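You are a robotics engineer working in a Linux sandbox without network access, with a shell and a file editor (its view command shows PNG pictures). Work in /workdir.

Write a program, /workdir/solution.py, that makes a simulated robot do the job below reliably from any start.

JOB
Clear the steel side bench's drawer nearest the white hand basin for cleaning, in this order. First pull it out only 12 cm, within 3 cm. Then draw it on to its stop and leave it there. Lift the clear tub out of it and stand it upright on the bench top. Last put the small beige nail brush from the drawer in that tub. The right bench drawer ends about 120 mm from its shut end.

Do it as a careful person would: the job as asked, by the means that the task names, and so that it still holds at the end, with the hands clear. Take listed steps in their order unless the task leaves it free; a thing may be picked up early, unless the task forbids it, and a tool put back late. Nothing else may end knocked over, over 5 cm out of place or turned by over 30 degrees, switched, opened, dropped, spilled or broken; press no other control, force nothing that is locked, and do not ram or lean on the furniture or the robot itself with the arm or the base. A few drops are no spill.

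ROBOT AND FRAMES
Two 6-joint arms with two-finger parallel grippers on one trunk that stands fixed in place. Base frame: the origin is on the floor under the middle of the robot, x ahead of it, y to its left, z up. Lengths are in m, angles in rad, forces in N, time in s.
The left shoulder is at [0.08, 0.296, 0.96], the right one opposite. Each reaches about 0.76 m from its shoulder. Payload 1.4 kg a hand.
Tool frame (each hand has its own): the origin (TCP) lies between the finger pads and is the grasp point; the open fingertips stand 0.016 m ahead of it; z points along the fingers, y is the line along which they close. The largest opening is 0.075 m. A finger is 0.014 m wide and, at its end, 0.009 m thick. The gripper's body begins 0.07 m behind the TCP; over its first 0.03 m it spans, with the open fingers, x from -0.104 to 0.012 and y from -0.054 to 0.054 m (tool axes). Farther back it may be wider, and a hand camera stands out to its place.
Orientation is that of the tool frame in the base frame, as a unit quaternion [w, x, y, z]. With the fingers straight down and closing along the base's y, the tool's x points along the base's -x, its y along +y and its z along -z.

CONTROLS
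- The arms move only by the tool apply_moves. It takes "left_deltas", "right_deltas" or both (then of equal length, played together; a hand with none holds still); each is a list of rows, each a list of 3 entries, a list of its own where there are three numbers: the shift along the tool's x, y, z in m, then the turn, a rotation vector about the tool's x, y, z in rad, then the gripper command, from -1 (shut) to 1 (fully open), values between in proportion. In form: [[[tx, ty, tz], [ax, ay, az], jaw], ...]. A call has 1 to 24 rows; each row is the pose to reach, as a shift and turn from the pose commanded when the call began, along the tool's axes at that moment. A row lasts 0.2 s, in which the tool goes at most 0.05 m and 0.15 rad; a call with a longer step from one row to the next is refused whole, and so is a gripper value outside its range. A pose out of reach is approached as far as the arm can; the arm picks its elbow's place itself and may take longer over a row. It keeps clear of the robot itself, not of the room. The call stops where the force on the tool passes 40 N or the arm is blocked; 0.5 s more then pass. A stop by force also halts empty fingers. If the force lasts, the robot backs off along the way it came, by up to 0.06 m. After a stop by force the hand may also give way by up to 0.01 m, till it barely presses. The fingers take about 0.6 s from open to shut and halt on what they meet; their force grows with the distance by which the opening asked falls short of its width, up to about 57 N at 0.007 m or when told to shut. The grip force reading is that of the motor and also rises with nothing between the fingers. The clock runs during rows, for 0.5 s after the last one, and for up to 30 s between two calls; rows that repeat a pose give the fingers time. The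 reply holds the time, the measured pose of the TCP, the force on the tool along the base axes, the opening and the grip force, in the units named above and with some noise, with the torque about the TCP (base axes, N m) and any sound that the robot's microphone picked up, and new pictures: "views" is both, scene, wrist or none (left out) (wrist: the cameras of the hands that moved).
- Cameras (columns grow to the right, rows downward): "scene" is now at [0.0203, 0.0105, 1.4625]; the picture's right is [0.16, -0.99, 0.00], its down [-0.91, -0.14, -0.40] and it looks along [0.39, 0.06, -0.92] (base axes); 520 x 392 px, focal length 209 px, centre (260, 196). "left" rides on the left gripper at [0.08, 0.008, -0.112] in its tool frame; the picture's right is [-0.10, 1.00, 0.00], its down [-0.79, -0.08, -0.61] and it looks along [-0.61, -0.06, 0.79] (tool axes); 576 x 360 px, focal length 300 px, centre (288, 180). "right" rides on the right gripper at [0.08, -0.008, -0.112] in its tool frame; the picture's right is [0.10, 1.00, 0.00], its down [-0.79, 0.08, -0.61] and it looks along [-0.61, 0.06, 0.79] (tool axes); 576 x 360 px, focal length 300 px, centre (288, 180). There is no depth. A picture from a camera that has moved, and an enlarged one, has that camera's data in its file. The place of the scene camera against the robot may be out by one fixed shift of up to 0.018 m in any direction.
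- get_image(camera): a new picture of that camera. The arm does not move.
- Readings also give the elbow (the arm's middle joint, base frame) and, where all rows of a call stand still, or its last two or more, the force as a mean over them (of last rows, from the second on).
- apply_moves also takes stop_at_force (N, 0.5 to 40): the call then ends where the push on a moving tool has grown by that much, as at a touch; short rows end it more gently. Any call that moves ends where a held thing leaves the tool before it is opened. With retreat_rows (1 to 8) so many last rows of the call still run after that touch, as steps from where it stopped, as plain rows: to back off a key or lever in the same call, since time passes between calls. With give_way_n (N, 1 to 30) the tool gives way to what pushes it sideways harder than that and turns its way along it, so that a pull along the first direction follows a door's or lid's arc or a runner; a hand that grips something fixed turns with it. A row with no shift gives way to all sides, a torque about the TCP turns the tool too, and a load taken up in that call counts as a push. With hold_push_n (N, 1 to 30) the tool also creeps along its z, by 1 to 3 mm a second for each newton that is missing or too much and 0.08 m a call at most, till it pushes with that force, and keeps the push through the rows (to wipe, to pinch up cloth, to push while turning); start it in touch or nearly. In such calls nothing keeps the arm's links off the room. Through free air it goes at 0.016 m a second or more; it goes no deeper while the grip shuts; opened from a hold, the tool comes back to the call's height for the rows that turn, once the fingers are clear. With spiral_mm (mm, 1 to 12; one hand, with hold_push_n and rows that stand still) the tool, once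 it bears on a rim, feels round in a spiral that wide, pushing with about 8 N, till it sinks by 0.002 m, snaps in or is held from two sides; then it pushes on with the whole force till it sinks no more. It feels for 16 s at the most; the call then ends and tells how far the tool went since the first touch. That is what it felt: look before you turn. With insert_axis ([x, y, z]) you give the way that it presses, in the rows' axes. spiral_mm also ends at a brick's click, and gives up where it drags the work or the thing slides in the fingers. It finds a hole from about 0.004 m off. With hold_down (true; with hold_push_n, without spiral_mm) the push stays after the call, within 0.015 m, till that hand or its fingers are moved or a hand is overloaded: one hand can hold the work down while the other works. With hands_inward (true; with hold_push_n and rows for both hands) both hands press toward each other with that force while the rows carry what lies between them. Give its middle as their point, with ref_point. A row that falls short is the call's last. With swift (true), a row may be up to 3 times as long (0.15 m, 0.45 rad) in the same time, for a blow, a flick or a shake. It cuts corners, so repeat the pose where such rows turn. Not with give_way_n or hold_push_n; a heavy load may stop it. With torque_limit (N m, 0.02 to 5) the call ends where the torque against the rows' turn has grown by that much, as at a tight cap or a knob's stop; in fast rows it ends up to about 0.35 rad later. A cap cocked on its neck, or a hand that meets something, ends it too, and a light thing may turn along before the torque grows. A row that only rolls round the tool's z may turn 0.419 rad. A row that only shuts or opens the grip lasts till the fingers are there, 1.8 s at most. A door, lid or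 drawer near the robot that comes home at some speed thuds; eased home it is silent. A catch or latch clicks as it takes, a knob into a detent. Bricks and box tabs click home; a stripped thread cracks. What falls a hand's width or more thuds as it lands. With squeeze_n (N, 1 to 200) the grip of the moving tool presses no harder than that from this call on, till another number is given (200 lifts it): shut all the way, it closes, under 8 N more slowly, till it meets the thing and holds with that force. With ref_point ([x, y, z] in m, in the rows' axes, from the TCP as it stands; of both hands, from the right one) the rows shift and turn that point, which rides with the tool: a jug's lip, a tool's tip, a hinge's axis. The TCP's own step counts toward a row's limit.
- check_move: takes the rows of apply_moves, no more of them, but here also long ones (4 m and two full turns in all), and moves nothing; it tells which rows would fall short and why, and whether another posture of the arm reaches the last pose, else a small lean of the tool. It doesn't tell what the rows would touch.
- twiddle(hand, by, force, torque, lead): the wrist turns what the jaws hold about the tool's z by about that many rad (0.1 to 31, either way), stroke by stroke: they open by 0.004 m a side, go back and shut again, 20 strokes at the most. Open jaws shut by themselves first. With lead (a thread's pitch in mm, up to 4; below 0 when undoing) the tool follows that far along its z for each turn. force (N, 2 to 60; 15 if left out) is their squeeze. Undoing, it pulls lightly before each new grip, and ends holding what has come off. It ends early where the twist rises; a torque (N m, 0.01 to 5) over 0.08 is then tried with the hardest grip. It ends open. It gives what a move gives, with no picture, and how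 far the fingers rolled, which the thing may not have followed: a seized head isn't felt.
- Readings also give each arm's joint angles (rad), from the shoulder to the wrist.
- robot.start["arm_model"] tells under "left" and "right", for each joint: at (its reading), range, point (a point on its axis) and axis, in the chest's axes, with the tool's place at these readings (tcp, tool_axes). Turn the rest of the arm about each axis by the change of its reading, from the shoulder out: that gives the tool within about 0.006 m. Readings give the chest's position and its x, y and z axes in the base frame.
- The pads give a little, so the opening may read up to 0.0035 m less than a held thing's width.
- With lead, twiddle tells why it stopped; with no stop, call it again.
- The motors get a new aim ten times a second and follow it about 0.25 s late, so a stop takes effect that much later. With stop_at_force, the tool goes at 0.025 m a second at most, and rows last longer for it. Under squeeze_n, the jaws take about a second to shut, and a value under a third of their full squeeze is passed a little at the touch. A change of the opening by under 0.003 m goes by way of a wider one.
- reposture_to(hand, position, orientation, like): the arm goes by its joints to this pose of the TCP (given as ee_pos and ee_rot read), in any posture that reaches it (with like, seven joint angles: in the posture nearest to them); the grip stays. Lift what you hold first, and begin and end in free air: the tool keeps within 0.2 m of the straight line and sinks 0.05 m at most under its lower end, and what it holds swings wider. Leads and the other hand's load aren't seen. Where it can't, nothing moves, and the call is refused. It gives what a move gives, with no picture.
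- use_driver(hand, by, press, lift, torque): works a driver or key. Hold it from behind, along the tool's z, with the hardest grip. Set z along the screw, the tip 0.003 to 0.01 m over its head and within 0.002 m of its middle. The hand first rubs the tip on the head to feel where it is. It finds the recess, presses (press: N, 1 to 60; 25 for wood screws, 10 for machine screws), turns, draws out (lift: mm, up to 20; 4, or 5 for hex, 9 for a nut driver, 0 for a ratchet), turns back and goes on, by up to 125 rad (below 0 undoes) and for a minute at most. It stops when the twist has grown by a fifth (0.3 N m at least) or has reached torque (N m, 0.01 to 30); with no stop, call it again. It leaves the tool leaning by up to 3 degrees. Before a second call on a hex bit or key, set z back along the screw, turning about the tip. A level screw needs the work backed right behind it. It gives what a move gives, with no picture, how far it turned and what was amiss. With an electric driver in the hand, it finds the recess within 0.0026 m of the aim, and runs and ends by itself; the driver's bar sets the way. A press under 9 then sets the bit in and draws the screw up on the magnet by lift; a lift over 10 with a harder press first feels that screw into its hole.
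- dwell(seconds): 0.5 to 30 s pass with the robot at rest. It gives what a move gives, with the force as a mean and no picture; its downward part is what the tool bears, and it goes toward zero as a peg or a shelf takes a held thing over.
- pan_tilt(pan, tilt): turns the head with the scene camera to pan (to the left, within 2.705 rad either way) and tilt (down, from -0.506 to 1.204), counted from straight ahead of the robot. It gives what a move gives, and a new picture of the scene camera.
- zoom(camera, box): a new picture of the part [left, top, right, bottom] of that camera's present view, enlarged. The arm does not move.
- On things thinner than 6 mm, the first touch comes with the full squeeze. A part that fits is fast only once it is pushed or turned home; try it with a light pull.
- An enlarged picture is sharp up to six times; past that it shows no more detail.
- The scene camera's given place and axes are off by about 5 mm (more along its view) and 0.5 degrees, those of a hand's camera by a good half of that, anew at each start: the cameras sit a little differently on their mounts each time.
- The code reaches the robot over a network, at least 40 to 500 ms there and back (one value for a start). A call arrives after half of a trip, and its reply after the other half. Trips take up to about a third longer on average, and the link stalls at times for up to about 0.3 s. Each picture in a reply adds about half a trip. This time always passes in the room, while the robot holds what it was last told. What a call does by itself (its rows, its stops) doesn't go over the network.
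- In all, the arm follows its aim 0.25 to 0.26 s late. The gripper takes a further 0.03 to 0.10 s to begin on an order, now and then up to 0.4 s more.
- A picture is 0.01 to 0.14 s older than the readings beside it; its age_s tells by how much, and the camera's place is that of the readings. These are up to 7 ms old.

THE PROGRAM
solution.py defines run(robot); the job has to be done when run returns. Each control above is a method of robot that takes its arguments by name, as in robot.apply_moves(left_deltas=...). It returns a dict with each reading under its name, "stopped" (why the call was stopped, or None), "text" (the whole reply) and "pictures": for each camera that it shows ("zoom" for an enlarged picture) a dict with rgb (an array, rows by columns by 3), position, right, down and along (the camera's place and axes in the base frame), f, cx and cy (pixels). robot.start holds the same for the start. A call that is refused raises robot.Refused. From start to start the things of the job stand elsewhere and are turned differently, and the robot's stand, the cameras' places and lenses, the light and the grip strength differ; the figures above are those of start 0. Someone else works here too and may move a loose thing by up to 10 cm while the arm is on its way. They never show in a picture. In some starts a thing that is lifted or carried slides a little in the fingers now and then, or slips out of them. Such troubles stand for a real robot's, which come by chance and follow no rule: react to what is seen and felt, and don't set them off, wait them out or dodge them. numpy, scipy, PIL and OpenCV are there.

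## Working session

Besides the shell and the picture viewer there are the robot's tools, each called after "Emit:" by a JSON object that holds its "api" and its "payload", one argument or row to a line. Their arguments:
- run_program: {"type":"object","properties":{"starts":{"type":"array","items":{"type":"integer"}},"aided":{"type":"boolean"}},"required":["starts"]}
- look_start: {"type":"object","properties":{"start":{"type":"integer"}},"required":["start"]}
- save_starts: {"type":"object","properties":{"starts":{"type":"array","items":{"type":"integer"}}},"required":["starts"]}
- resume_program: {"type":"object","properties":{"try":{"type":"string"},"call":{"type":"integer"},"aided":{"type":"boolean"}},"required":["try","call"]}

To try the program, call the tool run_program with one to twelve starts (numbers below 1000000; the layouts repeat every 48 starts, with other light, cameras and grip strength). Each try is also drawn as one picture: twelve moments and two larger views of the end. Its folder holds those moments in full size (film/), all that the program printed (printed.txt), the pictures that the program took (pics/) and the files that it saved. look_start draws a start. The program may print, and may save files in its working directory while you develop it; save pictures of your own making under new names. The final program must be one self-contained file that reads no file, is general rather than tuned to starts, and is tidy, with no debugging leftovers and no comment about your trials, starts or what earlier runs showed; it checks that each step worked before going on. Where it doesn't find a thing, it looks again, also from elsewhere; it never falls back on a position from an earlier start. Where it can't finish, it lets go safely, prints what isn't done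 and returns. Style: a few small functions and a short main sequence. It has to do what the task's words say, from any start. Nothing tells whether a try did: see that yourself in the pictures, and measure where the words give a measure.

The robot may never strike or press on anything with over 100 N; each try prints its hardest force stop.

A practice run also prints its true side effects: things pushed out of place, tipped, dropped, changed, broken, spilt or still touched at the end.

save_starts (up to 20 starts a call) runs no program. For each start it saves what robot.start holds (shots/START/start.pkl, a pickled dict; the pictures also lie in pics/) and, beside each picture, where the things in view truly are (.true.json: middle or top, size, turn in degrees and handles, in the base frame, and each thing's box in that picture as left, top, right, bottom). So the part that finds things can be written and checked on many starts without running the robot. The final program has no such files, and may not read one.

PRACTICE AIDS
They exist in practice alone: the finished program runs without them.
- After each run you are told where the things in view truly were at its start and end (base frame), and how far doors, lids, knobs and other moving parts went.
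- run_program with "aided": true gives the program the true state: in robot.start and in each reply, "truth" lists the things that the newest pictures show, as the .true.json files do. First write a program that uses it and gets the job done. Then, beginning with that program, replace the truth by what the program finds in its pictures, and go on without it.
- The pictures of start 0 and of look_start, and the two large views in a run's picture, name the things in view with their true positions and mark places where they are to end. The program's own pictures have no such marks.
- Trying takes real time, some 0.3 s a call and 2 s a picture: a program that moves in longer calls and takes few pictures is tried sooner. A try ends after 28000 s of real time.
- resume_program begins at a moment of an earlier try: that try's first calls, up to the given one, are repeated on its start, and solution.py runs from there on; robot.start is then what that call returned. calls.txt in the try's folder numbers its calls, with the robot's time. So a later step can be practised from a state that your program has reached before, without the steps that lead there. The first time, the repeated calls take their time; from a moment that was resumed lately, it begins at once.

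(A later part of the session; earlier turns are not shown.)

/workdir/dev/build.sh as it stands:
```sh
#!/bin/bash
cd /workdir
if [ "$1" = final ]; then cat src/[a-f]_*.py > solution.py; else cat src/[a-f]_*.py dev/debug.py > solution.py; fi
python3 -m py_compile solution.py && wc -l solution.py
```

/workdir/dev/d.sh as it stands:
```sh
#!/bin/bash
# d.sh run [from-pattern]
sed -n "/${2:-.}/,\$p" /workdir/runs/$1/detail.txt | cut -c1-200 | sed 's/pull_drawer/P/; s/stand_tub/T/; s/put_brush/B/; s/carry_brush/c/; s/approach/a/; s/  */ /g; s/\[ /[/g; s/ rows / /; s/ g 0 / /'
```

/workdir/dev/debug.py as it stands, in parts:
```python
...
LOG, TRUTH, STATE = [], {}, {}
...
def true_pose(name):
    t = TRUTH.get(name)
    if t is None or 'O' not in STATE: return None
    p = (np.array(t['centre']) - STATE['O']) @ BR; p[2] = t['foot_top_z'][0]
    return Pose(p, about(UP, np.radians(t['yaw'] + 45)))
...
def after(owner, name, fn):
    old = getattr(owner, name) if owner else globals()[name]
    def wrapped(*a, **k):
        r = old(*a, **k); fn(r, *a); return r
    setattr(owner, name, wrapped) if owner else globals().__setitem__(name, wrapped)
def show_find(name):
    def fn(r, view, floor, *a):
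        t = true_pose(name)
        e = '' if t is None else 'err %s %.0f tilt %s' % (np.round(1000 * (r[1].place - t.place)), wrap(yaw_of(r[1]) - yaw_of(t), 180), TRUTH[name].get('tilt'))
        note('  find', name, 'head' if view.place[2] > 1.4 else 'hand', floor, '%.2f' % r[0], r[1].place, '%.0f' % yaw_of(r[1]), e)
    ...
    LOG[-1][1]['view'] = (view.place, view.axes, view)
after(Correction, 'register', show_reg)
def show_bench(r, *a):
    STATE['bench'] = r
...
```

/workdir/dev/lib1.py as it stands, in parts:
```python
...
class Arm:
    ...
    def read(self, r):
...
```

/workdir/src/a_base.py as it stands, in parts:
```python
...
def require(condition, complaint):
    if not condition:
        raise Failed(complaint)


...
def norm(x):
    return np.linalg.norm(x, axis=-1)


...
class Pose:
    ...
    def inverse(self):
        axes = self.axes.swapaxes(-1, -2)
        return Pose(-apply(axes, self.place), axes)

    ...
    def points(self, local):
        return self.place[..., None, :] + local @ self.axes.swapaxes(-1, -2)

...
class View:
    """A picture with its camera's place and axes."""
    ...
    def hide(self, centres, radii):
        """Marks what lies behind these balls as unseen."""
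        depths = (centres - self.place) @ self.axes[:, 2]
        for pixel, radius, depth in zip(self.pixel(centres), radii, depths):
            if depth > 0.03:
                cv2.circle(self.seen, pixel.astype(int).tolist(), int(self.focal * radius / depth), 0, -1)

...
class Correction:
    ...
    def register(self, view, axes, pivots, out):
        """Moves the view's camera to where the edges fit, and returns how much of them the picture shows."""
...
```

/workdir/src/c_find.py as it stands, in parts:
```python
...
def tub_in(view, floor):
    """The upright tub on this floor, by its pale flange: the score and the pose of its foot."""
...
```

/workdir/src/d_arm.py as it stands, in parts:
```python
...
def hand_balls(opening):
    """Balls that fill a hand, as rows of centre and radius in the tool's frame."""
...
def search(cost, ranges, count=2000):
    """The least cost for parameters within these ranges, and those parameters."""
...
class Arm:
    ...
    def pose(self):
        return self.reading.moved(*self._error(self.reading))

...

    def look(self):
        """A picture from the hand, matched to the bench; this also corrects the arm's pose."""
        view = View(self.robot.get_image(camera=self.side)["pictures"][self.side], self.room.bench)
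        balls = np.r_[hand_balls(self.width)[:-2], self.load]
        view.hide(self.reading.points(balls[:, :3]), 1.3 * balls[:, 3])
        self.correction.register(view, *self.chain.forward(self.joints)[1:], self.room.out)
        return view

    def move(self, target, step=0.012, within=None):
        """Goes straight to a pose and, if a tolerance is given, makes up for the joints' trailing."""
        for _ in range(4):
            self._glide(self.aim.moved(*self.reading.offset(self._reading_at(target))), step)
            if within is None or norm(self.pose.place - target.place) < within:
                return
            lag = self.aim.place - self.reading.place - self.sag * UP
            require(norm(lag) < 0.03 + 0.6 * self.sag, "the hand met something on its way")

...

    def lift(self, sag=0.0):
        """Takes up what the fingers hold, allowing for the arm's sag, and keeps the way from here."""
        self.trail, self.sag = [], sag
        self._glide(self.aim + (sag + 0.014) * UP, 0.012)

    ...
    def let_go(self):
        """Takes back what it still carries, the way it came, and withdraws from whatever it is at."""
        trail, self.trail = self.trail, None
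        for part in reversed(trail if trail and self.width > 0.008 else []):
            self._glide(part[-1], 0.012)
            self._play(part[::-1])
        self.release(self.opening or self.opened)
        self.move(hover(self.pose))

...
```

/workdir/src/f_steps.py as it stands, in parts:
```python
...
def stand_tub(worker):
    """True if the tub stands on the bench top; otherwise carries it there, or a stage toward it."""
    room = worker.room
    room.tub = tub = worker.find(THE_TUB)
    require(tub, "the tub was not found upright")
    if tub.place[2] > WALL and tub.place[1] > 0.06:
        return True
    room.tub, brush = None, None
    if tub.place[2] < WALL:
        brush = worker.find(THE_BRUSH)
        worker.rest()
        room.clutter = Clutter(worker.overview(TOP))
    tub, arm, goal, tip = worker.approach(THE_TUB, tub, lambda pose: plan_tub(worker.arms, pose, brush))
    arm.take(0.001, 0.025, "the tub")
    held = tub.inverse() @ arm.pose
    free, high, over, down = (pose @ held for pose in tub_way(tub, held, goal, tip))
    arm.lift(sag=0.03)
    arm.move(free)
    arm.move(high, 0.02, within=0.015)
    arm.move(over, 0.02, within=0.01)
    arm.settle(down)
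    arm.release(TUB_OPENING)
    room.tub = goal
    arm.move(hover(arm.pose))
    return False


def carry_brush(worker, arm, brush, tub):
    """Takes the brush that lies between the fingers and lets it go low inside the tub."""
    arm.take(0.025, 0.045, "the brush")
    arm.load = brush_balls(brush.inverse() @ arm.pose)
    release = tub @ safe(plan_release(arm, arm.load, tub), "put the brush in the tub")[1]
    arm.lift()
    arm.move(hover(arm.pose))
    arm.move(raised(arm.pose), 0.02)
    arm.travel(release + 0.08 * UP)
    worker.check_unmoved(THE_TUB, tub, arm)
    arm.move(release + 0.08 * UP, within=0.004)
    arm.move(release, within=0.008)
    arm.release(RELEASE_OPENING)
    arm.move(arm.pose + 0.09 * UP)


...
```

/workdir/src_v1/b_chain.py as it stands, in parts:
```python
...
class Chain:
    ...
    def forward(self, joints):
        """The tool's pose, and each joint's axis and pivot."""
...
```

```bash
cd /workdir; cat > dev/lags.py <<'E'
import re,glob,collections,numpy as np,sys
S=collections.defaultdict(list)
for f in sum((glob.glob('/workdir/runs/%s_*/detail.txt'%r) for r in sys.argv[1:]),[]):
    for l in open(f):
        m=re.search(r'#\d+ (\S+) [lr] rows .* w (\S+) g (\d+) .*lag \[(.*?)\]',l)
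        if m and m.group(1).endswith('move'):
            lag=np.array(m.group(4).split(),float); held=int(m.group(3))>20
            S[(m.group(1).split('.')[0]+'.'+m.group(1).split('.')[-2],held)].append(lag)
for k,v in sorted(S.items()):
    v=np.array(v); n=np.linalg.norm(v,axis=1); print(k,len(v),'norm',np.percentile(n,[50,90,99,100]).round(),'z',np.percentile(v[:,2],[0,10,50,90,100]).round())
E
python3 dev/lags.py 017 018 019 020
for d in runs/019_* runs/020_* runs/017_*; do echo -n "${d##*_} "; grep -E 'stand_tub\.(take|lift|move|settle) ' $d/detail.txt | sed -E 's/.* w 0\.0([0-9]+) g.*/\1/' | tr '\n' ' ' | cut -c1-110; echo; done
```

```text
('let_go.let_go', False) 29 norm [11. 86. 87. 87.] z [ 1.  4. 10. 82. 83.]
('pull_drawer.pull_drawer', False) 315 norm [ 6.  9. 10. 12.] z [-11.  -8.  -6.   8.  10.]
('pull_drawer.pull_drawer', True) 247 norm [11. 15. 19. 19.] z [-12.  -7.  -5.  -3.   0.]
('put_brush.approach', False) 158 norm [ 7. 28. 86. 86.] z [-36. -19.  -5.  -1.  82.]
('put_brush.carry_brush', False) 26 norm [ 5.  7. 12. 13.] z [-13.  -5.  -4.   2.   8.]
('put_brush.carry_brush', True) 130 norm [ 8. 16. 34. 45.] z [-45.  -4.   5.  14.  27.]
('put_brush.put_brush', False) 28 norm [ 8. 14. 17. 18.] z [-18. -12.  -5.  10.  14.]
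('put_brush.put_brush', True) 47 norm [ 8. 14. 17. 18.] z [-5. -1.  8. 13. 18.]
('stand_tub.approach', False) 163 norm [ 5. 10. 21. 53.] z [-48.  -8.  -4.   8.  15.]
('stand_tub.stand_tub', False) 47 norm [ 8. 12. 15. 15.] z [ 2.  5.  7. 12. 15.]
('stand_tub.stand_tub', True) 197 norm [33. 45. 64. 69.] z [-29.  17.  30.  42.  69.]
start15 170 000 172 168 168 168 168 168 168 548 

start16 167 167 167 169 169 169 169 546 168 167 167 167 167 167 167 167 548 

start17 170 169 165 165 165 163 547 

start18 169 168 166 165 165 169 169 169 164 547 

start20 173 168 167 167 167 167 167 547 

start21 174 170 170 169 169 169 169 550 

start22 166 166 166 166 169 168 545 170 167 167 166 166 166 166 166 550 

start23 167 166 166 166 166 166 166 166 545 000 170 169 169 169 169 169 550 

start24 169 169 168 168 168 168 168 550 

start25 170 169 168 168 168 168 168 548 163 162 162 162 162 162 547 

start26 172 170 170 170 170 170 170 549 

start4 172 167 167 171 167 167 167 166 166 166 166 166 545 171 169 168 168 166 166 166 166 548 

start27 168 167 167 167 167 167 549 

start28 171 170 170 170 170 170 170 547 

start29 172 171 171 167 167 167 167 167 547 

start30 171 170 170 170 170 170 170 547 

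start31 187 186 185 168 169 169 549 168 166 166 166 165 165 165 165 546 

start32 169 171 171 170 170 170 170 170 547 

start33 170 170 169 169 169 169 169 549 

start34 168 169 169 169 169 169 169 169 550 

start35 168 170 170 170 168 168 168 545 

start36 165 165 165 165 165 165 165 165 165 548 

start37 168 170 168 168 168 168 168 547 

start38 171 170 170 160 111 037 

start1 169 168 168 168 168 167 167 167 546 

start10 168 168 168 167 167 164 545 167 166 166 166 164 164 164 545 

start11 169 169 169 169 169 169 169 549 170 170 169 169 169 169 169 544 

start12 170 170 170 170 170 170 170 550 

start13 166 165 165 165 165 165 165 547 

start14 173 164 164 164 164 164 164 551 

start2 171 168 168 168 168 168 168 168 548 

start5 166 166 165 165 165 165 547 

start6 168 168 167 167 167 167 548 

start7 170 168 168 168 168 168 168 168 544 

start8 171 168 167 167 167 167 547 170 168 168 168 168 168 168 547 

start9 171 169 169 169 169 169 550 
```

```bash
cd /workdir; python3 - <<'E'
import re
p='src/d_arm.py'; s=open(p).read()
s=s.replace("require(norm(lag) < 0.03 + 0.6 * self.sag, \"the hand met something on its way\")","require(norm(lag) < 0.02 + self.sag, \"the hand met something on its way\")")
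s=s.replace("trail if trail and self.width > 0.008 else []","trail if trail and self.width > 0.001 else []")
s=s.replace("""    def lift(self, sag=0.0):""","""    def lift(self, sag):""")
s=s.replace("""        view = View(self.robot.get_image(camera=self.side)["pictures"][self.side], self.room.bench)
        balls = np.r_[hand_balls(self.width)[:-2], self.load]
        view.hide(self.reading.points(balls[:, :3]), 1.3 * balls[:, 3])
        self.correction.register(view, *self.chain.forward(self.joints)[1:], self.room.out)
        return view
""","""        view = self.view(self.reading)
        self.correction.register(view, *self.chain.forward(self.joints)[1:], self.room.out)
        return view
""")
s=s.replace("""    def look(self):
        \"\"\"A picture from the hand, matched""","""    def view(self, tool):
        \"\"\"A picture from the hand, in the frame in which the tool has this pose.\"\"\"
        picture = self.robot.get_image(camera=self.side)["pictures"][self.side]
        view, balls = View(picture, self.room.bench @ self.reading @ tool.inverse()), np.r_[hand_balls(self.width)[:-2], self.load]
        view.hide(tool.points(balls[:, :3]), 1.3 * balls[:, 3])
        return view

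    def look(self):
        \"\"\"A picture from the hand, matched""")
open(p,'w').write(s)
p='src/f_steps.py'; s=open(p).read()
s=s.replace("""    arm.move(high, 0.02, within=0.015)
""","""    arm.move(high, 0.02, within=0.015)
    score, sits = tub_in(arm.view(held), 0.0)
""")
s=s.replace("""    arm.lift(sag=0.03)
""","""    tub_in(arm.view(held), 0.0)
    arm.lift(sag=0.03)
""")
s=s.replace("    arm.lift()\n","    arm.lift(sag=0.006)\n")
s=s.replace("    arm.move(release, within=0.008)\n","    arm.move(release)\n")
open(p,'w').write(s)
p='dev/debug.py'; s=open(p).read()
s=s.replace("""        t = true_pose(name)
""","""        t = true_pose(name) if floor else None
""")
s=s.replace("after(Correction, 'register', show_reg)","""after(Correction, 'register', show_reg)
after(Arm, 'view', lambda v, *a: LOG[-1][1].__setitem__('view', (v.place, v.axes, v)))""")
open(p,'w').write(s)
E
dev/build.sh
```

```text
1267 solution.py
```

Emit:
{"api": "run_program", "payload": {
  "starts": [38,39,40,41,42,43,44,45,46,47,31,37],
  "aided": true
}}

```text
start 38: the program ran to its end; ended at 689 s after 223 calls; force stops 0; side effects: spare gastro tub tipped; picture: runs/021_start38/film.png
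truly, at the start (base frame, m): right bench drawer middle [0.787, 0.142, 0.714], slid to 0.0 (shut 0.0, open 0.36); steel pan middle [0.496, 0.422, 0.91], turned -45.0 degrees; middle bench drawer middle [0.5, 0.429, 0.714], slid to 0.0 (shut 0.0, open 0.36)
truly, at the end (base frame, m): right bench drawer middle [0.533, -0.112, 0.714], slid to 0.3595 (shut 0.0, open 0.36); clear tub middle [0.555, -0.197, 0.751], turned 140.0 degrees; side bench top [0.544, 0.544, 0.86], turned -135.0 degrees; nail brush middle [0.506, -0.009, 0.698], turned 157.0 degrees; steel pan middle [0.496, 0.422, 0.91], turned -45.0 degrees; flour scoop middle [0.325, 0.591, 0.887], turned -43.0 degrees; middle bench drawer middle [0.5, 0.429, 0.714], slid to 0.0 (shut 0.0, open 0.36)
truly, parts that move: right bench drawer slides from 0 (shut) to 360 (open) mm: 0 at the start, 0 to 360 on the way, 359.5 at the end; middle bench drawer slides from 0 (shut) to 360 (open) mm: 0 at the start, 0 to 0 on the way, 0 at the end
Trouble while trying to stand the tub on the bench top: the right arm was stopped (stopped in row 15 (right hand): the held thing left the tool; the commanded pose is now the measured one)
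Trouble while trying to stand the tub on the bench top: the tub was not found upright
Trouble while trying to put the brush in the tub: the tub was not found upright
Trouble while trying to put the brush in the tub: the tub was not found upright
Trouble while trying to put the brush in the tub: there is no safe way to put the brush in the tub
Trouble while trying to put the brush in the tub: the tub was not found upright
Trouble while trying to put the brush in the tub: the tub was not found upright
Trouble while trying to put the brush in the tub: the tub was not found upright
Trouble while trying to put the brush in the tub: the tub was not found upright
Trouble while trying to put the brush in the tub: the tub was not found upright
Trouble while trying to put the brush in the tub: the tub was not found upright
Trouble while trying to put the brush in the tub: the tub was not found upright
Not done: could not put the brush in the tub, nor do what comes after
END out 0.3595 tub [ 0.076 -0.197  0.661] 78 brush [-0.168  0.098  0.02 ]

start 39: the program ran to its end; ended at 295 s after 101 calls; force stops 0; side effects: none; picture: runs/021_start39/film.png
truly, at the start (base frame, m): right bench drawer middle [0.822, 0.178, 0.714], slid to 0.0 (shut 0.0, open 0.36); steel pan middle [0.532, 0.457, 0.91], turned -45.0 degrees; middle bench drawer middle [0.535, 0.465, 0.714], slid to 0.0 (shut 0.0, open 0.36)
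truly, at the end (base frame, m): right bench drawer middle [0.568, -0.077, 0.714], slid to 0.36 (shut 0.0, open 0.36); clear tub middle [0.676, 0.166, 0.91], turned -37.0 degrees; side bench top [0.58, 0.58, 0.86], turned -135.0 degrees; nail brush middle [0.649, 0.189, 0.882], turned -141.0 degrees; steel pan middle [0.532, 0.457, 0.91], turned -45.0 degrees; flour scoop middle [0.36, 0.626, 0.887], turned -43.0 degrees; tray of chicken breast middle [0.198, 0.787, 0.884], turned -47.0 degrees; middle bench drawer middle [0.535, 0.465, 0.714], slid to 0.0 (shut 0.0, open 0.36)
truly, parts that move: right bench drawer slides from 0 (shut) to 360 (open) mm: 0 at the start, 0 to 360 on the way, 360 at the end; middle bench drawer slides from 0 (shut) to 360 (open) mm: 0 at the start, 0 to 0 on the way, 0 at the end
Done.
END out 0.36 tub [-0.095  0.094  0.86 ] 0 brush [-0.035 -0.003  0.004]

start 40: the program ran to its end; ended at 388 s after 144 calls; force stops 0; side effects: none; picture: runs/021_start40/film.png
truly, at the start (base frame, m): right bench drawer middle [0.858, 0.142, 0.714], slid to 0.0 (shut 0.0, open 0.36); steel pan middle [0.567, 0.422, 0.91], turned -45.0 degrees; middle bench drawer middle [0.571, 0.429, 0.714], slid to 0.0 (shut 0.0, open 0.36); left bench drawer middle [0.284, 0.716, 0.714], slid to 0.0 (shut 0.0, open 0.36)
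truly, at the end (base frame, m): right bench drawer middle [0.603, -0.112, 0.714], slid to 0.3598 (shut 0.0, open 0.36); clear tub middle [0.695, 0.11, 0.91], turned -138.0 degrees; side bench top [0.615, 0.544, 0.86], turned -135.0 degrees; nail brush middle [0.699, 0.116, 0.881], turned 43.0 degrees; flour scoop middle [0.395, 0.591, 0.887], turned -43.0 degrees; steel pan middle [0.567, 0.422, 0.91], turned -45.0 degrees; tray of chicken breast middle [0.233, 0.752, 0.884], turned -47.0 degrees; middle bench drawer middle [0.571, 0.429, 0.714], slid to 0.0 (shut 0.0, open 0.36)
truly, parts that move: right bench drawer slides from 0 (shut) to 360 (open) mm: 0 at the start, 0 to 360 on the way, 359.8 at the end; middle bench drawer slides from 0 (shut) to 360 (open) mm: 0 at the start, 0 to 0 on the way, 0 at the end; left bench drawer slides from 0 (shut) to 360 (open) mm: 0 at the start, 0 to 0 on the way, 0 at the end
Done.
END out 0.3598 tub [-0.093  0.069  0.86 ] 0 brush [-0.001  0.007  0.004]

start 41: the program ran to its end; ended at 328 s after 119 calls; force stops 0; side effects: none; picture: runs/021_start41/film.png
truly, at the start (base frame, m): right bench drawer middle [0.752, 0.178, 0.714], slid to 0.0 (shut 0.0, open 0.36); steel pan middle [0.461, 0.457, 0.91], turned -45.0 degrees; middle bench drawer middle [0.465, 0.465, 0.714], slid to 0.0 (shut 0.0, open 0.36)
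truly, at the end (base frame, m): right bench drawer middle [0.497, -0.077, 0.714], slid to 0.36 (shut 0.0, open 0.36); clear tub middle [0.617, 0.194, 0.91], turned 74.0 degrees; side bench top [0.509, 0.58, 0.86], turned -135.0 degrees; nail brush middle [0.638, 0.203, 0.881], turned 48.0 degrees; steel pan middle [0.461, 0.457, 0.91], turned -45.0 degrees; flour scoop middle [0.289, 0.626, 0.887], turned -43.0 degrees; middle bench drawer middle [0.465, 0.465, 0.714], slid to 0.0 (shut 0.0, open 0.36); tea towel middle [0.634, 0.719, 0.863]
truly, parts that move: right bench drawer slides from 0 (shut) to 360 (open) mm: 0 at the start, 0 to 360 on the way, 360 at the end; middle bench drawer slides from 0 (shut) to 360 (open) mm: 0 at the start, 0 to 0 on the way, 0 at the end; double wall unit light button slides from 0 (shut) to 2 (open) mm: -0 at the start, -0 to -0 on the way, -0 at the end
Done.
END out 0.36 tub [-0.107  0.122  0.86 ] 0 brush [0.008 0.021 0.004]

start 42: the program ran to its end; ended at 260 s after 103 calls; force stops 0; side effects: none; picture: runs/021_start42/film.png
truly, at the start (base frame, m): right bench drawer middle [0.787, 0.284, 0.714], slid to 0.0 (shut 0.0, open 0.36); steel pan middle [0.496, 0.563, 0.91], turned -45.0 degrees; middle bench drawer middle [0.5, 0.571, 0.714], slid to 0.0 (shut 0.0, open 0.36); flour scoop middle [0.325, 0.732, 0.887], turned -43.0 degrees
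truly, at the end (base frame, m): right bench drawer middle [0.533, 0.029, 0.714], slid to 0.36 (shut 0.0, open 0.36); clear tub middle [0.657, 0.285, 0.91], turned 71.0 degrees; nail brush middle [0.662, 0.276, 0.881], turned -5.0 degrees; steel pan middle [0.496, 0.563, 0.91], turned -45.0 degrees; flour scoop middle [0.325, 0.732, 0.887], turned -43.0 degrees; middle bench drawer middle [0.5, 0.571, 0.714], slid to 0.0 (shut 0.0, open 0.36)
truly, parts that move: right bench drawer slides from 0 (shut) to 360 (open) mm: 0 at the start, 0 to 360 on the way, 360 at the end; middle bench drawer slides from 0 (shut) to 360 (open) mm: 0 at the start, 0 to 0 on the way, 0 at the end
Done.
END out 0.36 tub [-0.093  0.115  0.86 ] 0 brush [ 0.01  -0.003  0.004]

start 43: the program ran to its end; ended at 369 s after 142 calls; force stops 0; side effects: none; picture: runs/021_start43/film.png
truly, at the start (base frame, m): right bench drawer middle [0.822, 0.178, 0.714], slid to 0.0 (shut 0.0, open 0.36); steel pan middle [0.532, 0.457, 0.91], turned -45.0 degrees; middle bench drawer middle [0.535, 0.465, 0.714], slid to 0.0 (shut 0.0, open 0.36)
truly, at the end (base frame, m): right bench drawer middle [0.568, -0.077, 0.714], slid to 0.36 (shut 0.0, open 0.36); clear tub middle [0.71, 0.17, 0.91], turned 37.0 degrees; side bench top [0.58, 0.58, 0.86], turned -135.0 degrees; nail brush middle [0.737, 0.144, 0.882], turned 35.0 degrees; flour scoop middle [0.36, 0.626, 0.887], turned -43.0 degrees; steel pan middle [0.532, 0.457, 0.91], turned -45.0 degrees; middle bench drawer middle [0.535, 0.465, 0.714], slid to 0.0 (shut 0.0, open 0.36)
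truly, parts that move: right bench drawer slides from 0 (shut) to 360 (open) mm: 0 at the start, 0 to 360 on the way, 360 at the end; middle bench drawer slides from 0 (shut) to 360 (open) mm: 0 at the start, 0 to 0 on the way, 0 at the end
Done.
END out 0.36 tub [-0.074  0.121  0.86 ] 0 brush [0.037 0.001 0.004]

start 44: the program ran to its end; ended at 380 s after 126 calls; force stops 0; side effects: none; picture: runs/021_start44/film.png
truly, at the start (base frame, m): right bench drawer middle [0.929, 0.001, 0.714], slid to 0.0 (shut 0.0, open 0.36); side bench top [0.686, 0.403, 0.86], turned -135.0 degrees; flour scoop middle [0.466, 0.45, 0.887], turned -43.0 degrees; tray of chicken breast middle [0.304, 0.61, 0.884], turned -47.0 degrees; left bench drawer middle [0.354, 0.575, 0.714], slid to 0.0 (shut 0.0, open 0.36); steel pan middle [0.638, 0.28, 0.91], turned -45.0 degrees; middle bench drawer middle [0.641, 0.288, 0.714], slid to 0.0 (shut 0.0, open 0.36)
truly, at the end (base frame, m): right bench drawer middle [0.674, -0.254, 0.714], slid to 0.36 (shut 0.0, open 0.36); clear tub middle [0.799, -0.047, 0.91], turned -88.0 degrees; side bench top [0.686, 0.403, 0.86], turned -135.0 degrees; nail brush middle [0.78, -0.078, 0.909], turned -172.0 degrees; flour scoop middle [0.466, 0.45, 0.887], turned -43.0 degrees; tray of chicken breast middle [0.304, 0.61, 0.884], turned -47.0 degrees; left bench drawer middle [0.354, 0.575, 0.714], slid to 0.0 (shut 0.0, open 0.36); steel pan middle [0.638, 0.28, 0.91], turned -45.0 degrees
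truly, parts that move: right bench drawer slides from 0 (shut) to 360 (open) mm: 0 at the start, 0 to 360 on the way, 360 at the end; left bench drawer slides from 0 (shut) to 360 (open) mm: 0 at the start, 0 to 0 on the way, 0 at the end; middle bench drawer slides from 0 (shut) to 360 (open) mm: 0 at the start, 0 to 0 on the way, 0 at the end
Done.
END out 0.36 tub [-0.058  0.081  0.86 ] 0 brush [ 0.008 -0.035 -0.002]

start 45: the program ran to its end; ended at 251 s after 97 calls; force stops 0; side effects: none; picture: runs/021_start45/film.png
truly, at the start (base frame, m): right bench drawer middle [0.787, 0.142, 0.714], slid to 0.0 (shut 0.0, open 0.36); steel pan middle [0.496, 0.422, 0.91], turned -45.0 degrees; middle bench drawer middle [0.5, 0.429, 0.714], slid to 0.0 (shut 0.0, open 0.36); flour scoop middle [0.325, 0.591, 0.887], turned -43.0 degrees
truly, at the end (base frame, m): right bench drawer middle [0.533, -0.112, 0.714], slid to 0.36 (shut 0.0, open 0.36); clear tub middle [0.646, 0.146, 0.91], turned -115.0 degrees; side bench top [0.544, 0.544, 0.86], turned -135.0 degrees; nail brush middle [0.662, 0.155, 0.881], turned -110.0 degrees; steel pan middle [0.496, 0.422, 0.91], turned -45.0 degrees; flour scoop middle [0.325, 0.591, 0.887], turned -43.0 degrees; middle bench drawer middle [0.5, 0.429, 0.714], slid to 0.0 (shut 0.0, open 0.36); tray of chicken breast middle [0.162, 0.752, 0.884], turned -47.0 degrees
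truly, parts that move: right bench drawer slides from 0 (shut) to 360 (open) mm: 0 at the start, 0 to 360 on the way, 360 at the end; middle bench drawer slides from 0 (shut) to 360 (open) mm: 0 at the start, 0 to 0 on the way, 0 at the end; double wall unit light button slides from 0 (shut) to 2 (open) mm: -0 at the start, -0 to -0 on the way, -0 at the end
Done.
END out 0.36 tub [-0.103  0.11   0.86 ] 0 brush [0.005 0.018 0.004]

start 46: the program ran to its end; ended at 234 s after 97 calls; force stops 0; side effects: none; picture: runs/021_start46/film.png
truly, at the start (base frame, m): right bench drawer middle [0.787, 0.142, 0.714], slid to 0.0 (shut 0.0, open 0.36); steel pan middle [0.496, 0.422, 0.91], turned -45.0 degrees; middle bench drawer middle [0.5, 0.429, 0.714], slid to 0.0 (shut 0.0, open 0.36)
truly, at the end (base frame, m): right bench drawer middle [0.533, -0.112, 0.714], slid to 0.36 (shut 0.0, open 0.36); clear tub middle [0.642, 0.128, 0.91], turned 54.0 degrees; side bench top [0.544, 0.544, 0.86], turned -135.0 degrees; nail brush middle [0.646, 0.105, 0.881], turned 6.0 degrees; steel pan middle [0.496, 0.422, 0.91], turned -45.0 degrees; flour scoop middle [0.325, 0.591, 0.887], turned -43.0 degrees; middle bench drawer middle [0.5, 0.429, 0.714], slid to 0.0 (shut 0.0, open 0.36)
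truly, parts that move: right bench drawer slides from 0 (shut) to 360 (open) mm: 0 at the start, 0 to 360 on the way, 360 at the end; middle bench drawer slides from 0 (shut) to 360 (open) mm: 0 at the start, 0 to 0 on the way, 0 at the end
Done.
END out 0.36 tub [-0.093  0.094  0.86 ] 0 brush [ 0.019 -0.013  0.004]

start 47: the program ran to its end; ended at 796 s after 248 calls; force stops 0; side effects: none; picture: runs/021_start47/film.png
truly, at the start (base frame, m): right bench drawer middle [0.822, 0.178, 0.714], slid to 0.0 (shut 0.0, open 0.36); steel pan middle [0.532, 0.457, 0.91], turned -45.0 degrees; middle bench drawer middle [0.535, 0.465, 0.714], slid to 0.0 (shut 0.0, open 0.36)
truly, at the end (base frame, m): right bench drawer middle [0.568, -0.077, 0.714], slid to 0.36 (shut 0.0, open 0.36); clear tub middle [0.699, 0.157, 0.91], turned 5.0 degrees; side bench top [0.58, 0.58, 0.86], turned -135.0 degrees; nail brush middle [0.535, -0.023, 0.698], turned 56.0 degrees; steel pan middle [0.532, 0.457, 0.91], turned -45.0 degrees; flour scoop middle [0.36, 0.626, 0.887], turned -43.0 degrees; middle bench drawer middle [0.535, 0.465, 0.714], slid to 0.0 (shut 0.0, open 0.36)
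truly, parts that move: right bench drawer slides from 0 (shut) to 360 (open) mm: 0 at the start, 0 to 360 on the way, 360 at the end; middle bench drawer slides from 0 (shut) to 360 (open) mm: 0 at the start, 0 to 0 on the way, 0 at the end
Trouble while trying to put the brush in the tub: the hand met something on its way
Trouble while trying to put the brush in the tub: the hand met something on its way
Trouble while trying to put the brush in the tub: the hand met something on its way
Trouble while trying to put the brush in the tub: the hand met something on its way
Trouble while trying to put the brush in the tub: the hand met something on its way
Trouble while trying to put the brush in the tub: the hand met something on its way
Trouble while trying to put the brush in the tub: the hand met something on its way
Trouble while trying to put the brush in the tub: the hand met something on its way
Trouble while trying to put the brush in the tub: the hand met something on its way
Trouble while trying to put the brush in the tub: the hand met something on its way
Not done: could not put the brush in the tub, nor do what comes after
END out 0.36 tub [-0.073  0.104  0.86 ] 0 brush [ 0.011 -0.243 -0.179]

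start 31: the program ran to its end; ended at 541 s after 171 calls; force stops 1, the hardest at 40 N; side effects: none; picture: runs/021_start31/film.png
truly, at the start (base frame, m): right bench drawer middle [0.787, 0.142, 0.714], slid to 0.0 (shut 0.0, open 0.36); steel pan middle [0.496, 0.422, 0.91], turned -45.0 degrees; middle bench drawer middle [0.5, 0.429, 0.714], slid to 0.0 (shut 0.0, open 0.36)
truly, at the end (base frame, m): right bench drawer middle [0.533, -0.112, 0.714], slid to 0.3596 (shut 0.0, open 0.36); clear tub middle [0.644, 0.144, 0.91], turned -118.0 degrees; side bench top [0.544, 0.544, 0.86], turned -135.0 degrees; nail brush middle [0.645, 0.163, 0.881], turned -131.0 degrees; flour scoop middle [0.325, 0.591, 0.887], turned -43.0 degrees; steel pan middle [0.496, 0.422, 0.91], turned -45.0 degrees; tray of chicken breast middle [0.162, 0.752, 0.884], turned -47.0 degrees; middle bench drawer middle [0.5, 0.429, 0.714], slid to 0.0 (shut 0.0, open 0.36)
truly, parts that move: right bench drawer slides from 0 (shut) to 360 (open) mm: 0 at the start, 0 to 360 on the way, 359.6 at the end; middle bench drawer slides from 0 (shut) to 360 (open) mm: 0 at the start, 0 to 0 on the way, 0 at the end; double wall unit light button slides from 0 (shut) to 2 (open) mm: -0 at the start, -0 to -0 on the way, -0 at the end
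Trouble while trying to stand the tub on the bench top: the hand met something on its way
Trouble while trying to stand the tub on the bench top: the right arm was stopped (stopped in row 3 (right hand): the force on the tool passed its limit at 40 N (the readings are from after the stop); the commanded pose is now the measured one)
Trouble while trying to stand the tub on the bench top: the hand met something on its way
Trouble while trying to put the brush in the tub: the right arm was stopped (stopped in row 13 (right hand): the held thing left the tool; the commanded pose is now the measured one)
Done.
END out 0.3596 tub [-0.103  0.107  0.86 ] 0 brush [-0.013  0.014  0.   ]

start 37: the program ran to its end; ended at 368 s after 141 calls; force stops 0; side effects: none; picture: runs/021_start37/film.png
truly, at the start (base frame, m): right bench drawer middle [0.822, 0.178, 0.714], slid to 0.0 (shut 0.0, open 0.36); steel pan middle [0.532, 0.457, 0.91], turned -45.0 degrees; middle bench drawer middle [0.535, 0.465, 0.714], slid to 0.0 (shut 0.0, open 0.36)
truly, at the end (base frame, m): right bench drawer middle [0.568, -0.077, 0.714], slid to 0.36 (shut 0.0, open 0.36); clear tub middle [0.726, 0.185, 0.91], turned -151.0 degrees; side bench top [0.58, 0.58, 0.86], turned -135.0 degrees; nail brush middle [0.718, 0.216, 0.881], turned 46.0 degrees; steel pan middle [0.532, 0.457, 0.91], turned -45.0 degrees; flour scoop middle [0.36, 0.626, 0.887], turned -43.0 degrees; middle bench drawer middle [0.535, 0.465, 0.714], slid to 0.0 (shut 0.0, open 0.36)
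truly, parts that move: right bench drawer slides from 0 (shut) to 360 (open) mm: 0 at the start, 0 to 360 on the way, 360 at the end; middle bench drawer slides from 0 (shut) to 360 (open) mm: 0 at the start, 0 to 0 on the way, 0 at the end
Done.
END out 0.36 tub [-0.074  0.143  0.86 ] 0 brush [-0.028  0.016  0.004]
```

```bash
cd /workdir; dev/d.sh 021_start38 'stand_tub.take' | head -22; echo; dev/d.sh 021_start47 'plan_brush' | grep -v -E 'reg |find' | head -42; grep -h 'clear tub hand 0.0 ' runs/021_*/detail.txt | cut -c28-90 | paste - -
```

```text
 154 #52 T.take r 5 f [-3 -1 1] w 0.0169 g 57 at [0.093 -0.247 0.761] lag [0 -8 -6] 2 | in hand [26 76 18] foot 0.680 tilt 1
 154 find clear tub hand 0.0 0.21 [0.089 -0.019 0. ] 126 
 157 #54 T.lift r 6 f [0 0 -6] w 0.0169 g 57 at [0.083 -0.269 0.778] lag [10 14 22] 4 | in hand [28 74 19] foot 0.676 tilt 8
 159 #55 T.move r 4 f [-1 -4 -1] w 0.0169 g 57 at [0.093 -0.247 0.785] lag [9 14 11] 5 | in hand [28 74 19] foot 0.700 tilt 2
 162 TEXT stopped in row 15 (right hand): the held thing left the tool; the commanded pose is now the measured one
 162 FAILED the right arm was stopped (stopped in row 15 (right hand): the held thing left the tool; the commanded pose is now the measured one)
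 163 #57 let_go.let_go.release r 1 f [1 1 0] w 0.0003 g 44 at [0.102 -0.233 0.975] lag [0 0 0] 0 
 166 #58 let_go.let_go.release r 5 f [0 -1 0] w 0.0552 at [0.102 -0.233 0.975] lag [0 0 0] 0 
 169 #59 let_go.let_go.move r 13 f [1 -1 -2] w 0.0552 at [0.061 -0.235 1.065] lag [-2 1 3] 0 
 173 #60 T.find.rest.rest.travel r 13 f [3 3 4] w 0.0552 at [0.12 -0.527 1.087] lag [-1 0 -2] 1 
 173 reg 213 [-0.6 0.2 0.1] [1. 6. -1.]
 173 find clear tub head 0.682 0.20 [0.173 -0.231 0.682] 90 err [97. -34. 21.] 86 tilt 78
 173 reg 159 [-0.6 0.2 0.1] [1. 6. -1.]
 173 find clear tub head 0.86 0.24 [0.072 0.06 0.86 ] 90 err [-4. 257. 199.] 86 tilt 78
 173 search plan_survey 0.0 [0.001, 0.378, 0.33]
 184 #63 T.find.survey.travel l 21 f [-8 0 -2] w 0.0748 at [-0.115 -0.151 0.934] lag [2 1 -5] 1 
 184 reg 154 [0.2 -0.3 0.1 -0.1 1.9 0.2] [-9. -6. -2.]
 184 find clear tub hand 0.682 0.26 [-0.023 -0.203 0.682] 0 err [-99. -6. 21.] -4 tilt 78
 184 search plan_survey 0.2 [-0.023, 0.606, 0.33]
 190 #65 T.find.survey.travel l 16 f [-7 -6 -4] w 0.0748 at [-0.225 0.106 1.043] lag [1 3 -4] 1 
 190 reg 50 [0.1 -0.9 0. 0.4 1.6 0.3] [-8. -9. -6.]
 190 find clear tub hand 0.86 0.31 [0.266 0.16 0.86 ] 111 err [190. 357. 199.] -73 tilt 78

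 281 search plan_brush 0.4 [0.868, -0.007, 0.099, 0.321, 0.01, 0.022]
 281 search plan_brush 0.1 [-0.821, 0.0, 0.483, -0.022, 0.024, 0.022]
 281 search plan_release 1.1 [-0.047, 1.03, -0.011, -0.003, 0.006, 0.068]
 281 search plan_release 3.6 [0.635, 1.5, -0.118, -0.037, -0.029, 0.087]
 281 search plan_survey 0.0 [0.017, 0.255, 0.331]
 305 #99 B.a.survey.travel l 21 f [-13 -2 -3] w 0.0751 at [-0.139 -0.158 0.953] lag [-16 -2 -29] 7 
 311 #101 B.a.travel l 18 f [-2 0 1] w 0.0600 at [-0.049 -0.138 0.857] lag [-28 -8 -42] 7 
 316 #104 B.a.move l 7 f [-7 0 1] w 0.0600 at [-0.07 -0.144 0.813] lag [-34 -11 -40] 8 
 316 FAILED the hand met something on its way
 319 #105 let_go.let_go.release l 7 f [-1 0 -3] w 0.0600 at [-0.048 -0.138 0.837] lag [-23 -6 -24] 5 
 320 #106 let_go.let_go.release l 5 f [0 1 -1] w 0.0600 at [-0.048 -0.138 0.838] lag [-23 -6 -24] 5 
 324 #107 let_go.let_go.move l 14 f [-1 0 -3] w 0.0600 at [-0.081 -0.14 0.938] lag [-14 -3 -20] 6 
 332 search plan_brush 0.4 [0.605, -0.016, 0.07, 0.317, 0.011, 0.022]
 332 search plan_brush 0.1 [-0.705, 0.001, 0.491, -0.008, 0.025, 0.022]
 332 search plan_release 1.0 [-0.101, 1.023, -0.038, -0.004, 0.003, 0.067]
 332 search plan_release 3.9 [0.405, 1.5, 0.156, -0.032, -0.04, 0.09]
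 332 search plan_survey 0.0 [-0.002, 0.252, 0.33]
 350 #114 B.a.survey.travel l 21 f [1 1 0] w 0.0748 at [-0.14 -0.156 0.951] lag [-14 -2 -27] 7 
 357 #116 B.a.travel l 18 f [-12 -2 0] w 0.0599 at [-0.053 -0.142 0.857] lag [-27 -8 -41] 7 
 362 #119 B.a.move l 7 f [-1 -1 -1] w 0.0599 at [-0.075 -0.147 0.81 ] lag [-33 -11 -36] 7 
 362 FAILED the hand met something on its way
 364 #120 let_go.let_go.release l 7 f [-4 0 -1] w 0.0599 at [-0.049 -0.141 0.838] lag [-25 -6 -28] 6 
 366 #121 let_go.let_go.release l 5 f [-2 -1 -2] w 0.0599 at [-0.049 -0.141 0.838] lag [-25 -6 -28] 6 
 370 #122 let_go.let_go.move l 14 f [0 1 -1] w 0.0599 at [-0.083 -0.144 0.934] lag [-17 -3 -20] 6 
 378 search plan_brush 0.4 [0.415, -0.002, 0.099, 0.319, 0.01, 0.022]
 378 search plan_brush 0.1 [-0.689, -0.01, 0.485, -0.019, 0.025, 0.022]
 378 search plan_release 1.1 [-0.089, 1.022, 0.008, -0.011, 0.007, 0.074]
 378 search plan_release 3.9 [0.844, 1.5, -0.6, -0.04, -0.014, 0.106]
 378 search plan_survey 0.0 [-0.013, 0.255, 0.33]
 397 #129 B.a.survey.travel l 20 f [-5 -1 -2] w 0.0748 at [-0.141 -0.154 0.952] lag [-14 -4 -28] 7 
 404 #131 B.a.travel l 22 f [1 1 1] w 0.0599 at [-0.056 -0.14 0.857] lag [-28 -6 -41] 7 
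 409 #134 B.a.move l 7 f [-3 -1 1] w 0.0599 at [-0.075 -0.144 0.813] lag [-36 -8 -39] 8 
 409 FAILED the hand met something on its way
 412 #135 let_go.let_go.release l 7 f [1 0 -2] w 0.0599 at [-0.052 -0.14 0.838] lag [-24 -4 -25] 5 
 413 #136 let_go.let_go.release l 5 f [0 -1 -1] w 0.0599 at [-0.051 -0.139 0.839] lag [-24 -5 -26] 5 
 417 #137 let_go.let_go.move l 14 f [-3 -1 -4] w 0.0599 at [-0.085 -0.139 0.937] lag [-15 -2 -20] 5 
 425 search plan_brush 0.4 [0.908, -0.017, 0.067, 0.318, 0.011, 0.022]
 425 search plan_brush 0.1 [-0.5, -0.005, 0.482, -0.026, 0.024, 0.022]
 425 search plan_release 1.0 [-0.313, 0.988, -0.08, -0.016, -0.013, 0.067]
 425 search plan_release 3.8 [0.679, 1.5, -0.294, -0.04, -0.024, 0.095]
 425 search plan_survey 0.0 [0.036, 0.244, 0.33]
 447 #144 B.a.survey.travel l 20 f [0 1 0] w 0.0747 at [-0.136 -0.157 0.953] lag [-16 -5 -28] 7 
 0.0 0.16 [ 0.049 -0.003  0.   ] 3 	 0.0 0.15 [ 0.079 -0.001  0.   ] 6 
 0.0 0.15 [-0.101 -0.263  0.   ] 144 	 0.0 0.22 [ 0.029 -0.265  0.   ] 75 
 0.0 0.21 [-0.015  0.095  0.   ] 57 	 0.0 0.21 [0.157 0.023 0.   ] 63 
 0.0 0.21 [ 0.089 -0.019  0.   ] 126 	 0.0 0.15 [-0.159  0.053  0.   ] 6 
 0.0 0.16 [-0.159  0.055  0.   ] 3 	 0.0 0.36 [-0.001 -0.003  0.   ] 0 
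 0.0 0.27 [ 0.019 -0.247  0.   ] 81 	 0.0 0.31 [ 0.135 -0.083  0.   ] 162 
 0.0 0.23 [-0.003  0.091  0.   ] 120 	 0.0 0.18 [-0.177 -0.245  0.   ] 174 
 0.0 0.21 [-0.179 -0.245  0.   ] 177 	 0.0 0.23 [-0.107 -0.131  0.   ] 9 
 0.0 0.25 [-0.079 -0.239  0.   ] 12 	 0.0 0.21 [0.061 0.033 0.   ] 147 
 0.0 0.22 [0.057 0.035 0.   ] 147 	 0.0 0.23 [-0.009  0.083  0.   ] 147 
 0.0 0.24 [0.157 0.033 0.   ] 66 	 0.0 0.28 [-0.005 -0.043  0.   ] 165 
 0.0 0.23 [0.055 0.049 0.   ] 150 	 0.0 0.23 [ 0.181 -0.105  0.   ] 129 
 0.0 0.19 [-0.081 -0.021  0.   ] 144 	 0.0 0.23 [-0.181 -0.241  0.   ] 174 
 0.0 0.24 [-0.163 -0.249  0.   ] 0 	 0.0 0.23 [ 0.151 -0.005  0.   ] 90 
 0.0 0.20 [-0.059 -0.059  0.   ] 63 	 0.0 0.28 [0.001 0.001 0.   ] 0 
 0.0 0.24 [ 0.003 -0.001  0.   ] 174 	 0.0 0.21 [-0.001  0.105  0.   ] 111 
 0.0 0.20 [-0.031  0.091  0.   ] 15 	
```

```bash
cd /workdir; python3 dev/ev.py 021; dev/d.sh 021_start31 'plan_tub' | grep -v -E 'search|let_go' | head -70
```

```text
31  t:2.9,1.8,3.2,2.8,1.9,3.6,2.6,1.7,3.5,2.6, b:0.0,0.0 sr19/14 pr1/0 pr6/0 F33 [115 tub stand_tub.release [1, 4, -15]] [163 brush carry_brush.release [-1, 44, -63]]
37  t:2.5,1.7,1.7,1.6 b:1.0,0.1 d:0.0 sr19/6 sl7/6 pl7/0 F16 [90 tub stand_tub.release [5, 2, -6]] [108 brush put_brush.move [49, 4, 0]] [134 brush carry_brush.release [-19, 36, -82]]
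38  t:4.1,4.3,4.1 b:0.4 sr3/8 pr1/0 F15
39  t:2.7,1.9,2.2 b:0.7 sr8/24 pr5/0 F15 [62 tub stand_tub.release [-5, 12, -21]] [89 brush carry_brush.release [-30, 33, -89]]
40  t:9.2,6.3,6.6,5.2,5.8,5.8 b:6.1,3.8,2.5 d:0.0,0.0 sr6/7 sr14/26 pr9/0 F17 [90 tub stand_tub.release [22, 21, -26]] [109 brush put_brush.move [14, 23, 0]] [136 brush carry_brush.release [-1, 36, -101]]
41  t:0.6 b:16.2,0.0 d:0.1 sl12/5 pr11/0 F18 [83 brush put_brush.move [30, 58, 3]] [111 brush carry_brush.release [4, 47, -58]]
42  t:0.9 b:0.1 sl7/5 pl4/0 F18 [96 brush carry_brush.release [16, 13, -50]]
43  t:3.1,1.9,1.9,1.9 b:9.5,2.6 d:0.4 sr9/6 sl11/12 pl9/0 F16 [87 tub stand_tub.release [-1, 6, -14]] [106 brush put_brush.move [10, 0, 0]] [107 brush put_brush.move [16, 22, 1]] [135 brush carry_brush.release [18, 26, -58]]
44  t:29.2,7.7,9.2,5.2,5.8,5.5 b:0.1 sr13/7 sr20/29 pr3/0 F16 [90 tub stand_tub.release [11, 21, -27]] [118 brush carry_brush.release [9, 15, -43]]
45  t:1.0 b:0.1 sl8/4 pr15/0 F16 [90 brush carry_brush.release [-3, 47, -58]]
46  t:1.9 b:2.3 sr14/22 pl5/0 F16 [62 tub stand_tub.release [-2, 6, -22]] [90 brush carry_brush.release [6, 1, -52]] left hand out of reach, approached as far as the a
47  t:20.3,2.7,3.1,2.2,2.7,2.5 b:0.1,0.1,0.1,0.1,0.1,0.1,0.1,0.1,0.1,0.1, sr5/6 sl9/10 F14 [90 tub stand_tub.release [10, 0, -14]] left hand out of reach, approached as far as the a
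 135 #44 T.a.survey.travel r 17 f [-7 -12 -3] w 0.0748 at [0.03 -0.145 0.911] lag [-2 0 -4] 1 
 135 reg 97 [-0.2 0.4 0.3 2.3 -1.1 -1. ] [3. 4. 5.]
 135 find clear tub hand 0.682 0.61 [0.069 -0.037 0.682] 81 err [-8. -7. 1.] -1 tilt 0
 141 #46 T.a.travel r 12 f [4 8 -3] w 0.0544 at [-0.008 -0.066 0.84 ] lag [-2 2 9] 1 
 141 reg 59 [-0.2 0.6 0.5 2.4 -1.2 -1.4] [3. 4. 2.]
 141 find clear tub hand 0.682 0.39 [0.065 -0.041 0.682] 81 err [-12. -12. 1.] -1 tilt 0
 141 reg 180 [0.1 0. -0.3] [-2. 4. 7.]
 141 find clear tub head 0.682 0.16 [-0.107 -0.029 0.682] 0 err [-184. -0. 1.] -82 tilt 0
 146 #49 T.a.move r 2 f [2 8 -3] w 0.0544 at [-0.01 -0.065 0.848] lag [-2 2 10] 1 
 149 #50 T.a.move r 12 f [-4 -15 5] w 0.0544 at [-0.002 -0.015 0.787] lag [-2 4 -9] 1 
 150 #51 T.a.move r 3 f [-5 -31 12] w 0.0544 at [-0.003 -0.013 0.783] lag [-1 4 -25] 4 
 150 FAILED the hand met something on its way
 163 #55 T.find.rest.rest.travel r 23 f [2 1 4] w 0.0544 at [0.109 -0.536 1.089] lag [-2 -2 -4] 1 
 163 reg 217 [0.1 -0. -0.3] [-3. 4. 7.]
 163 find clear tub head 0.682 0.55 [0.075 -0.029 0.682] 84 err [-2. -0. 1.] 2 tilt 0
 163 reg 161 [0.1 -0. -0.3] [-3. 4. 7.]
 163 find clear tub head 0.86 0.22 [0.072 0.06 0.86 ] 90 err [-5. 89. 179.] 8 tilt 0
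 163 reg 214 [0.1 -0. -0.3] [-3. 4. 7.]
 163 find nail brush head 0.682 0.67 [-0.091 -0.169 0.682] 27 err [-4. -3. 1.] -1 tilt 0
 163 reg 161 [0.1 -0. -0.3] [-3. 4. 7.]
 163 find nail brush head 0.86 0.17 [0.198 0.448 0.86 ] 141 err [285. 614. 179.] -67 tilt 0
 163 reg 156 [0.1 -0.1 -0.3] [-3. 4. 7.]
 207 #61 T.a.survey.travel r 17 f [-5 -12 -3] w 0.0744 at [0.03 -0.14 0.912] lag [-3 0 -7] 1 
 207 reg 104 [-0.4 0.9 0.7 1.3 -1.2 -1. ] [6. 9. 5.]
 207 find clear tub hand 0.682 0.60 [0.073 -0.033 0.682] 81 err [-4. -4. 1.] -1 tilt 0
 213 #63 T.a.travel r 12 f [1 4 -3] w 0.0546 at [-0.008 -0.062 0.839] lag [1 1 11] 1 
 213 reg 50 [-0.4 0.9 0.8 1.8 -1.4 -1.6] [7. 9. 4.]
 213 find clear tub hand 0.682 0.39 [0.073 -0.047 0.682] 84 err [-4. -18. 1.] 2 tilt 0
 213 reg 179 [0.1 -0. -0.3] [-3. 5. 7.]
 213 find clear tub head 0.682 0.18 [-0.105 -0.029 0.682] 0 err [-182. -0. 1.] -82 tilt 0
 218 #66 T.a.move r 2 f [1 2 -2] w 0.0546 at [-0.005 -0.061 0.85 ] lag [0 1 11] 1 
 222 #67 T.a.move r 13 f [-4 -21 9] w 0.0546 at [0.003 -0.017 0.791] lag [-1 9 -13] 2 
 223 TEXT stops so far: 1, the hardest at 40 N
 223 TEXT stopped in row 3 (right hand): the force on the tool passed its limit at 40 N (the readings are from after the stop); the commanded pose is now the measured one
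 223 FAILED the right arm was stopped (stopped in row 3 (right hand): the force on the tool passed its limit at 40 N (the readings are from after the stop); the commanded pose is now the measured one
 224 TEXT stops so far: 1, the hardest at 40 N
 226 TEXT stops so far: 1, the hardest at 40 N
 230 TEXT stops so far: 1, the hardest at 40 N
 236 TEXT stops so far: 1, the hardest at 40 N
 236 #72 T.find.rest.rest.travel r 23 f [3 2 3] w 0.0546 at [0.1 -0.538 1.085] lag [7 1 0] 2 
 236 reg 218 [0.1 -0.1 -0.3] [-3. 5. 7.]
 236 find clear tub head 0.682 0.55 [0.075 -0.029 0.682] 84 err [-2. -0. 1.] 2 tilt 0
 236 reg 161 [0.1 -0.1 -0.3] [-3. 5. 7.]
 236 find clear tub head 0.86 0.22 [0.278 -0.038 0.86 ] 120 err [201. -9. 179.] 38 tilt 0
 236 reg 217 [0.1 -0.1 -0.3] [-4. 5. 7.]
 236 find nail brush head 0.682 0.67 [-0.091 -0.169 0.682] 27 err [-4. -3. 1.] -1 tilt 0
 236 reg 161 [0.1 -0.1 -0.3] [-4. 5. 7.]
 236 find nail brush head 0.86 0.16 [0.274 0.408 0.86 ] 144 err [361. 574. 179.] -64 tilt 0
 236 reg 157 [0.1 -0.1 -0.3] [-4. 5. 7.]
 278 TEXT stops so far: 1, the hardest at 40 N
 278 #78 T.a.survey.travel r 17 f [-6 -12 -3] w 0.0746 at [0.027 -0.137 0.916] lag [-1 -1 -8] 3 
 278 reg 106 [-0.5 0.9 0.8 1.2 -1.5 -1.2] [7. 11. 6.]
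 278 find clear tub hand 0.682 0.60 [0.075 -0.033 0.682] 81 err [-2. -4. 1.] -1 tilt 0
 283 TEXT stops so far: 1, the hardest at 40 N
 283 #80 T.a.travel r 11 f [0 2 -1] w 0.0547 at [-0.002 -0.059 0.844] lag [-2 -2 6] 1 
 283 reg 55 [-0.6 1. 0.9 1.6 -1.6 -1.7] [8. 11. 5.]
 283 find clear tub hand 0.682 0.39 [0.075 -0.043 0.682] 84 err [-2. -14. 1.] 2 tilt 0
 283 reg 181 [0.1 -0.1 -0.3] [-4. 5. 7.]
 283 find clear tub head 0.682 0.21 [0.057 -0.063 0.682] 168 err [-20. -34. 1.] 86 tilt 0
 287 TEXT stops so far: 1, the hardest at 40 N
 287 #83 T.a.move r 2 f [0 2 -1] w 0.0547 at [-0.004 -0.059 0.852] lag [-2 -3 4] 1 
 291 TEXT stops so far: 1, the hardest at 40 N
 291 #84 T.a.move r 13 f [-5 -21 10] w 0.0547 at [0.006 -0.016 0.792] lag [-5 3 -20] 1 
 291 FAILED the hand met something on its way
 292 TEXT stops so far: 1, the hardest at 40 N
 294 TEXT stops so far: 1, the hardest at 40 N
 297 TEXT stops so far: 1, the hardest at 40 N
 303 TEXT stops so far: 1, the hardest at 40 N
 303 #88 T.find.rest.rest.travel r 22 f [1 0 1] w 0.0549 at [0.101 -0.538 1.083] lag [7 0 2] 2 
 303 reg 217 [0.1 -0.1 -0.3] [-4. 5. 7.]
```

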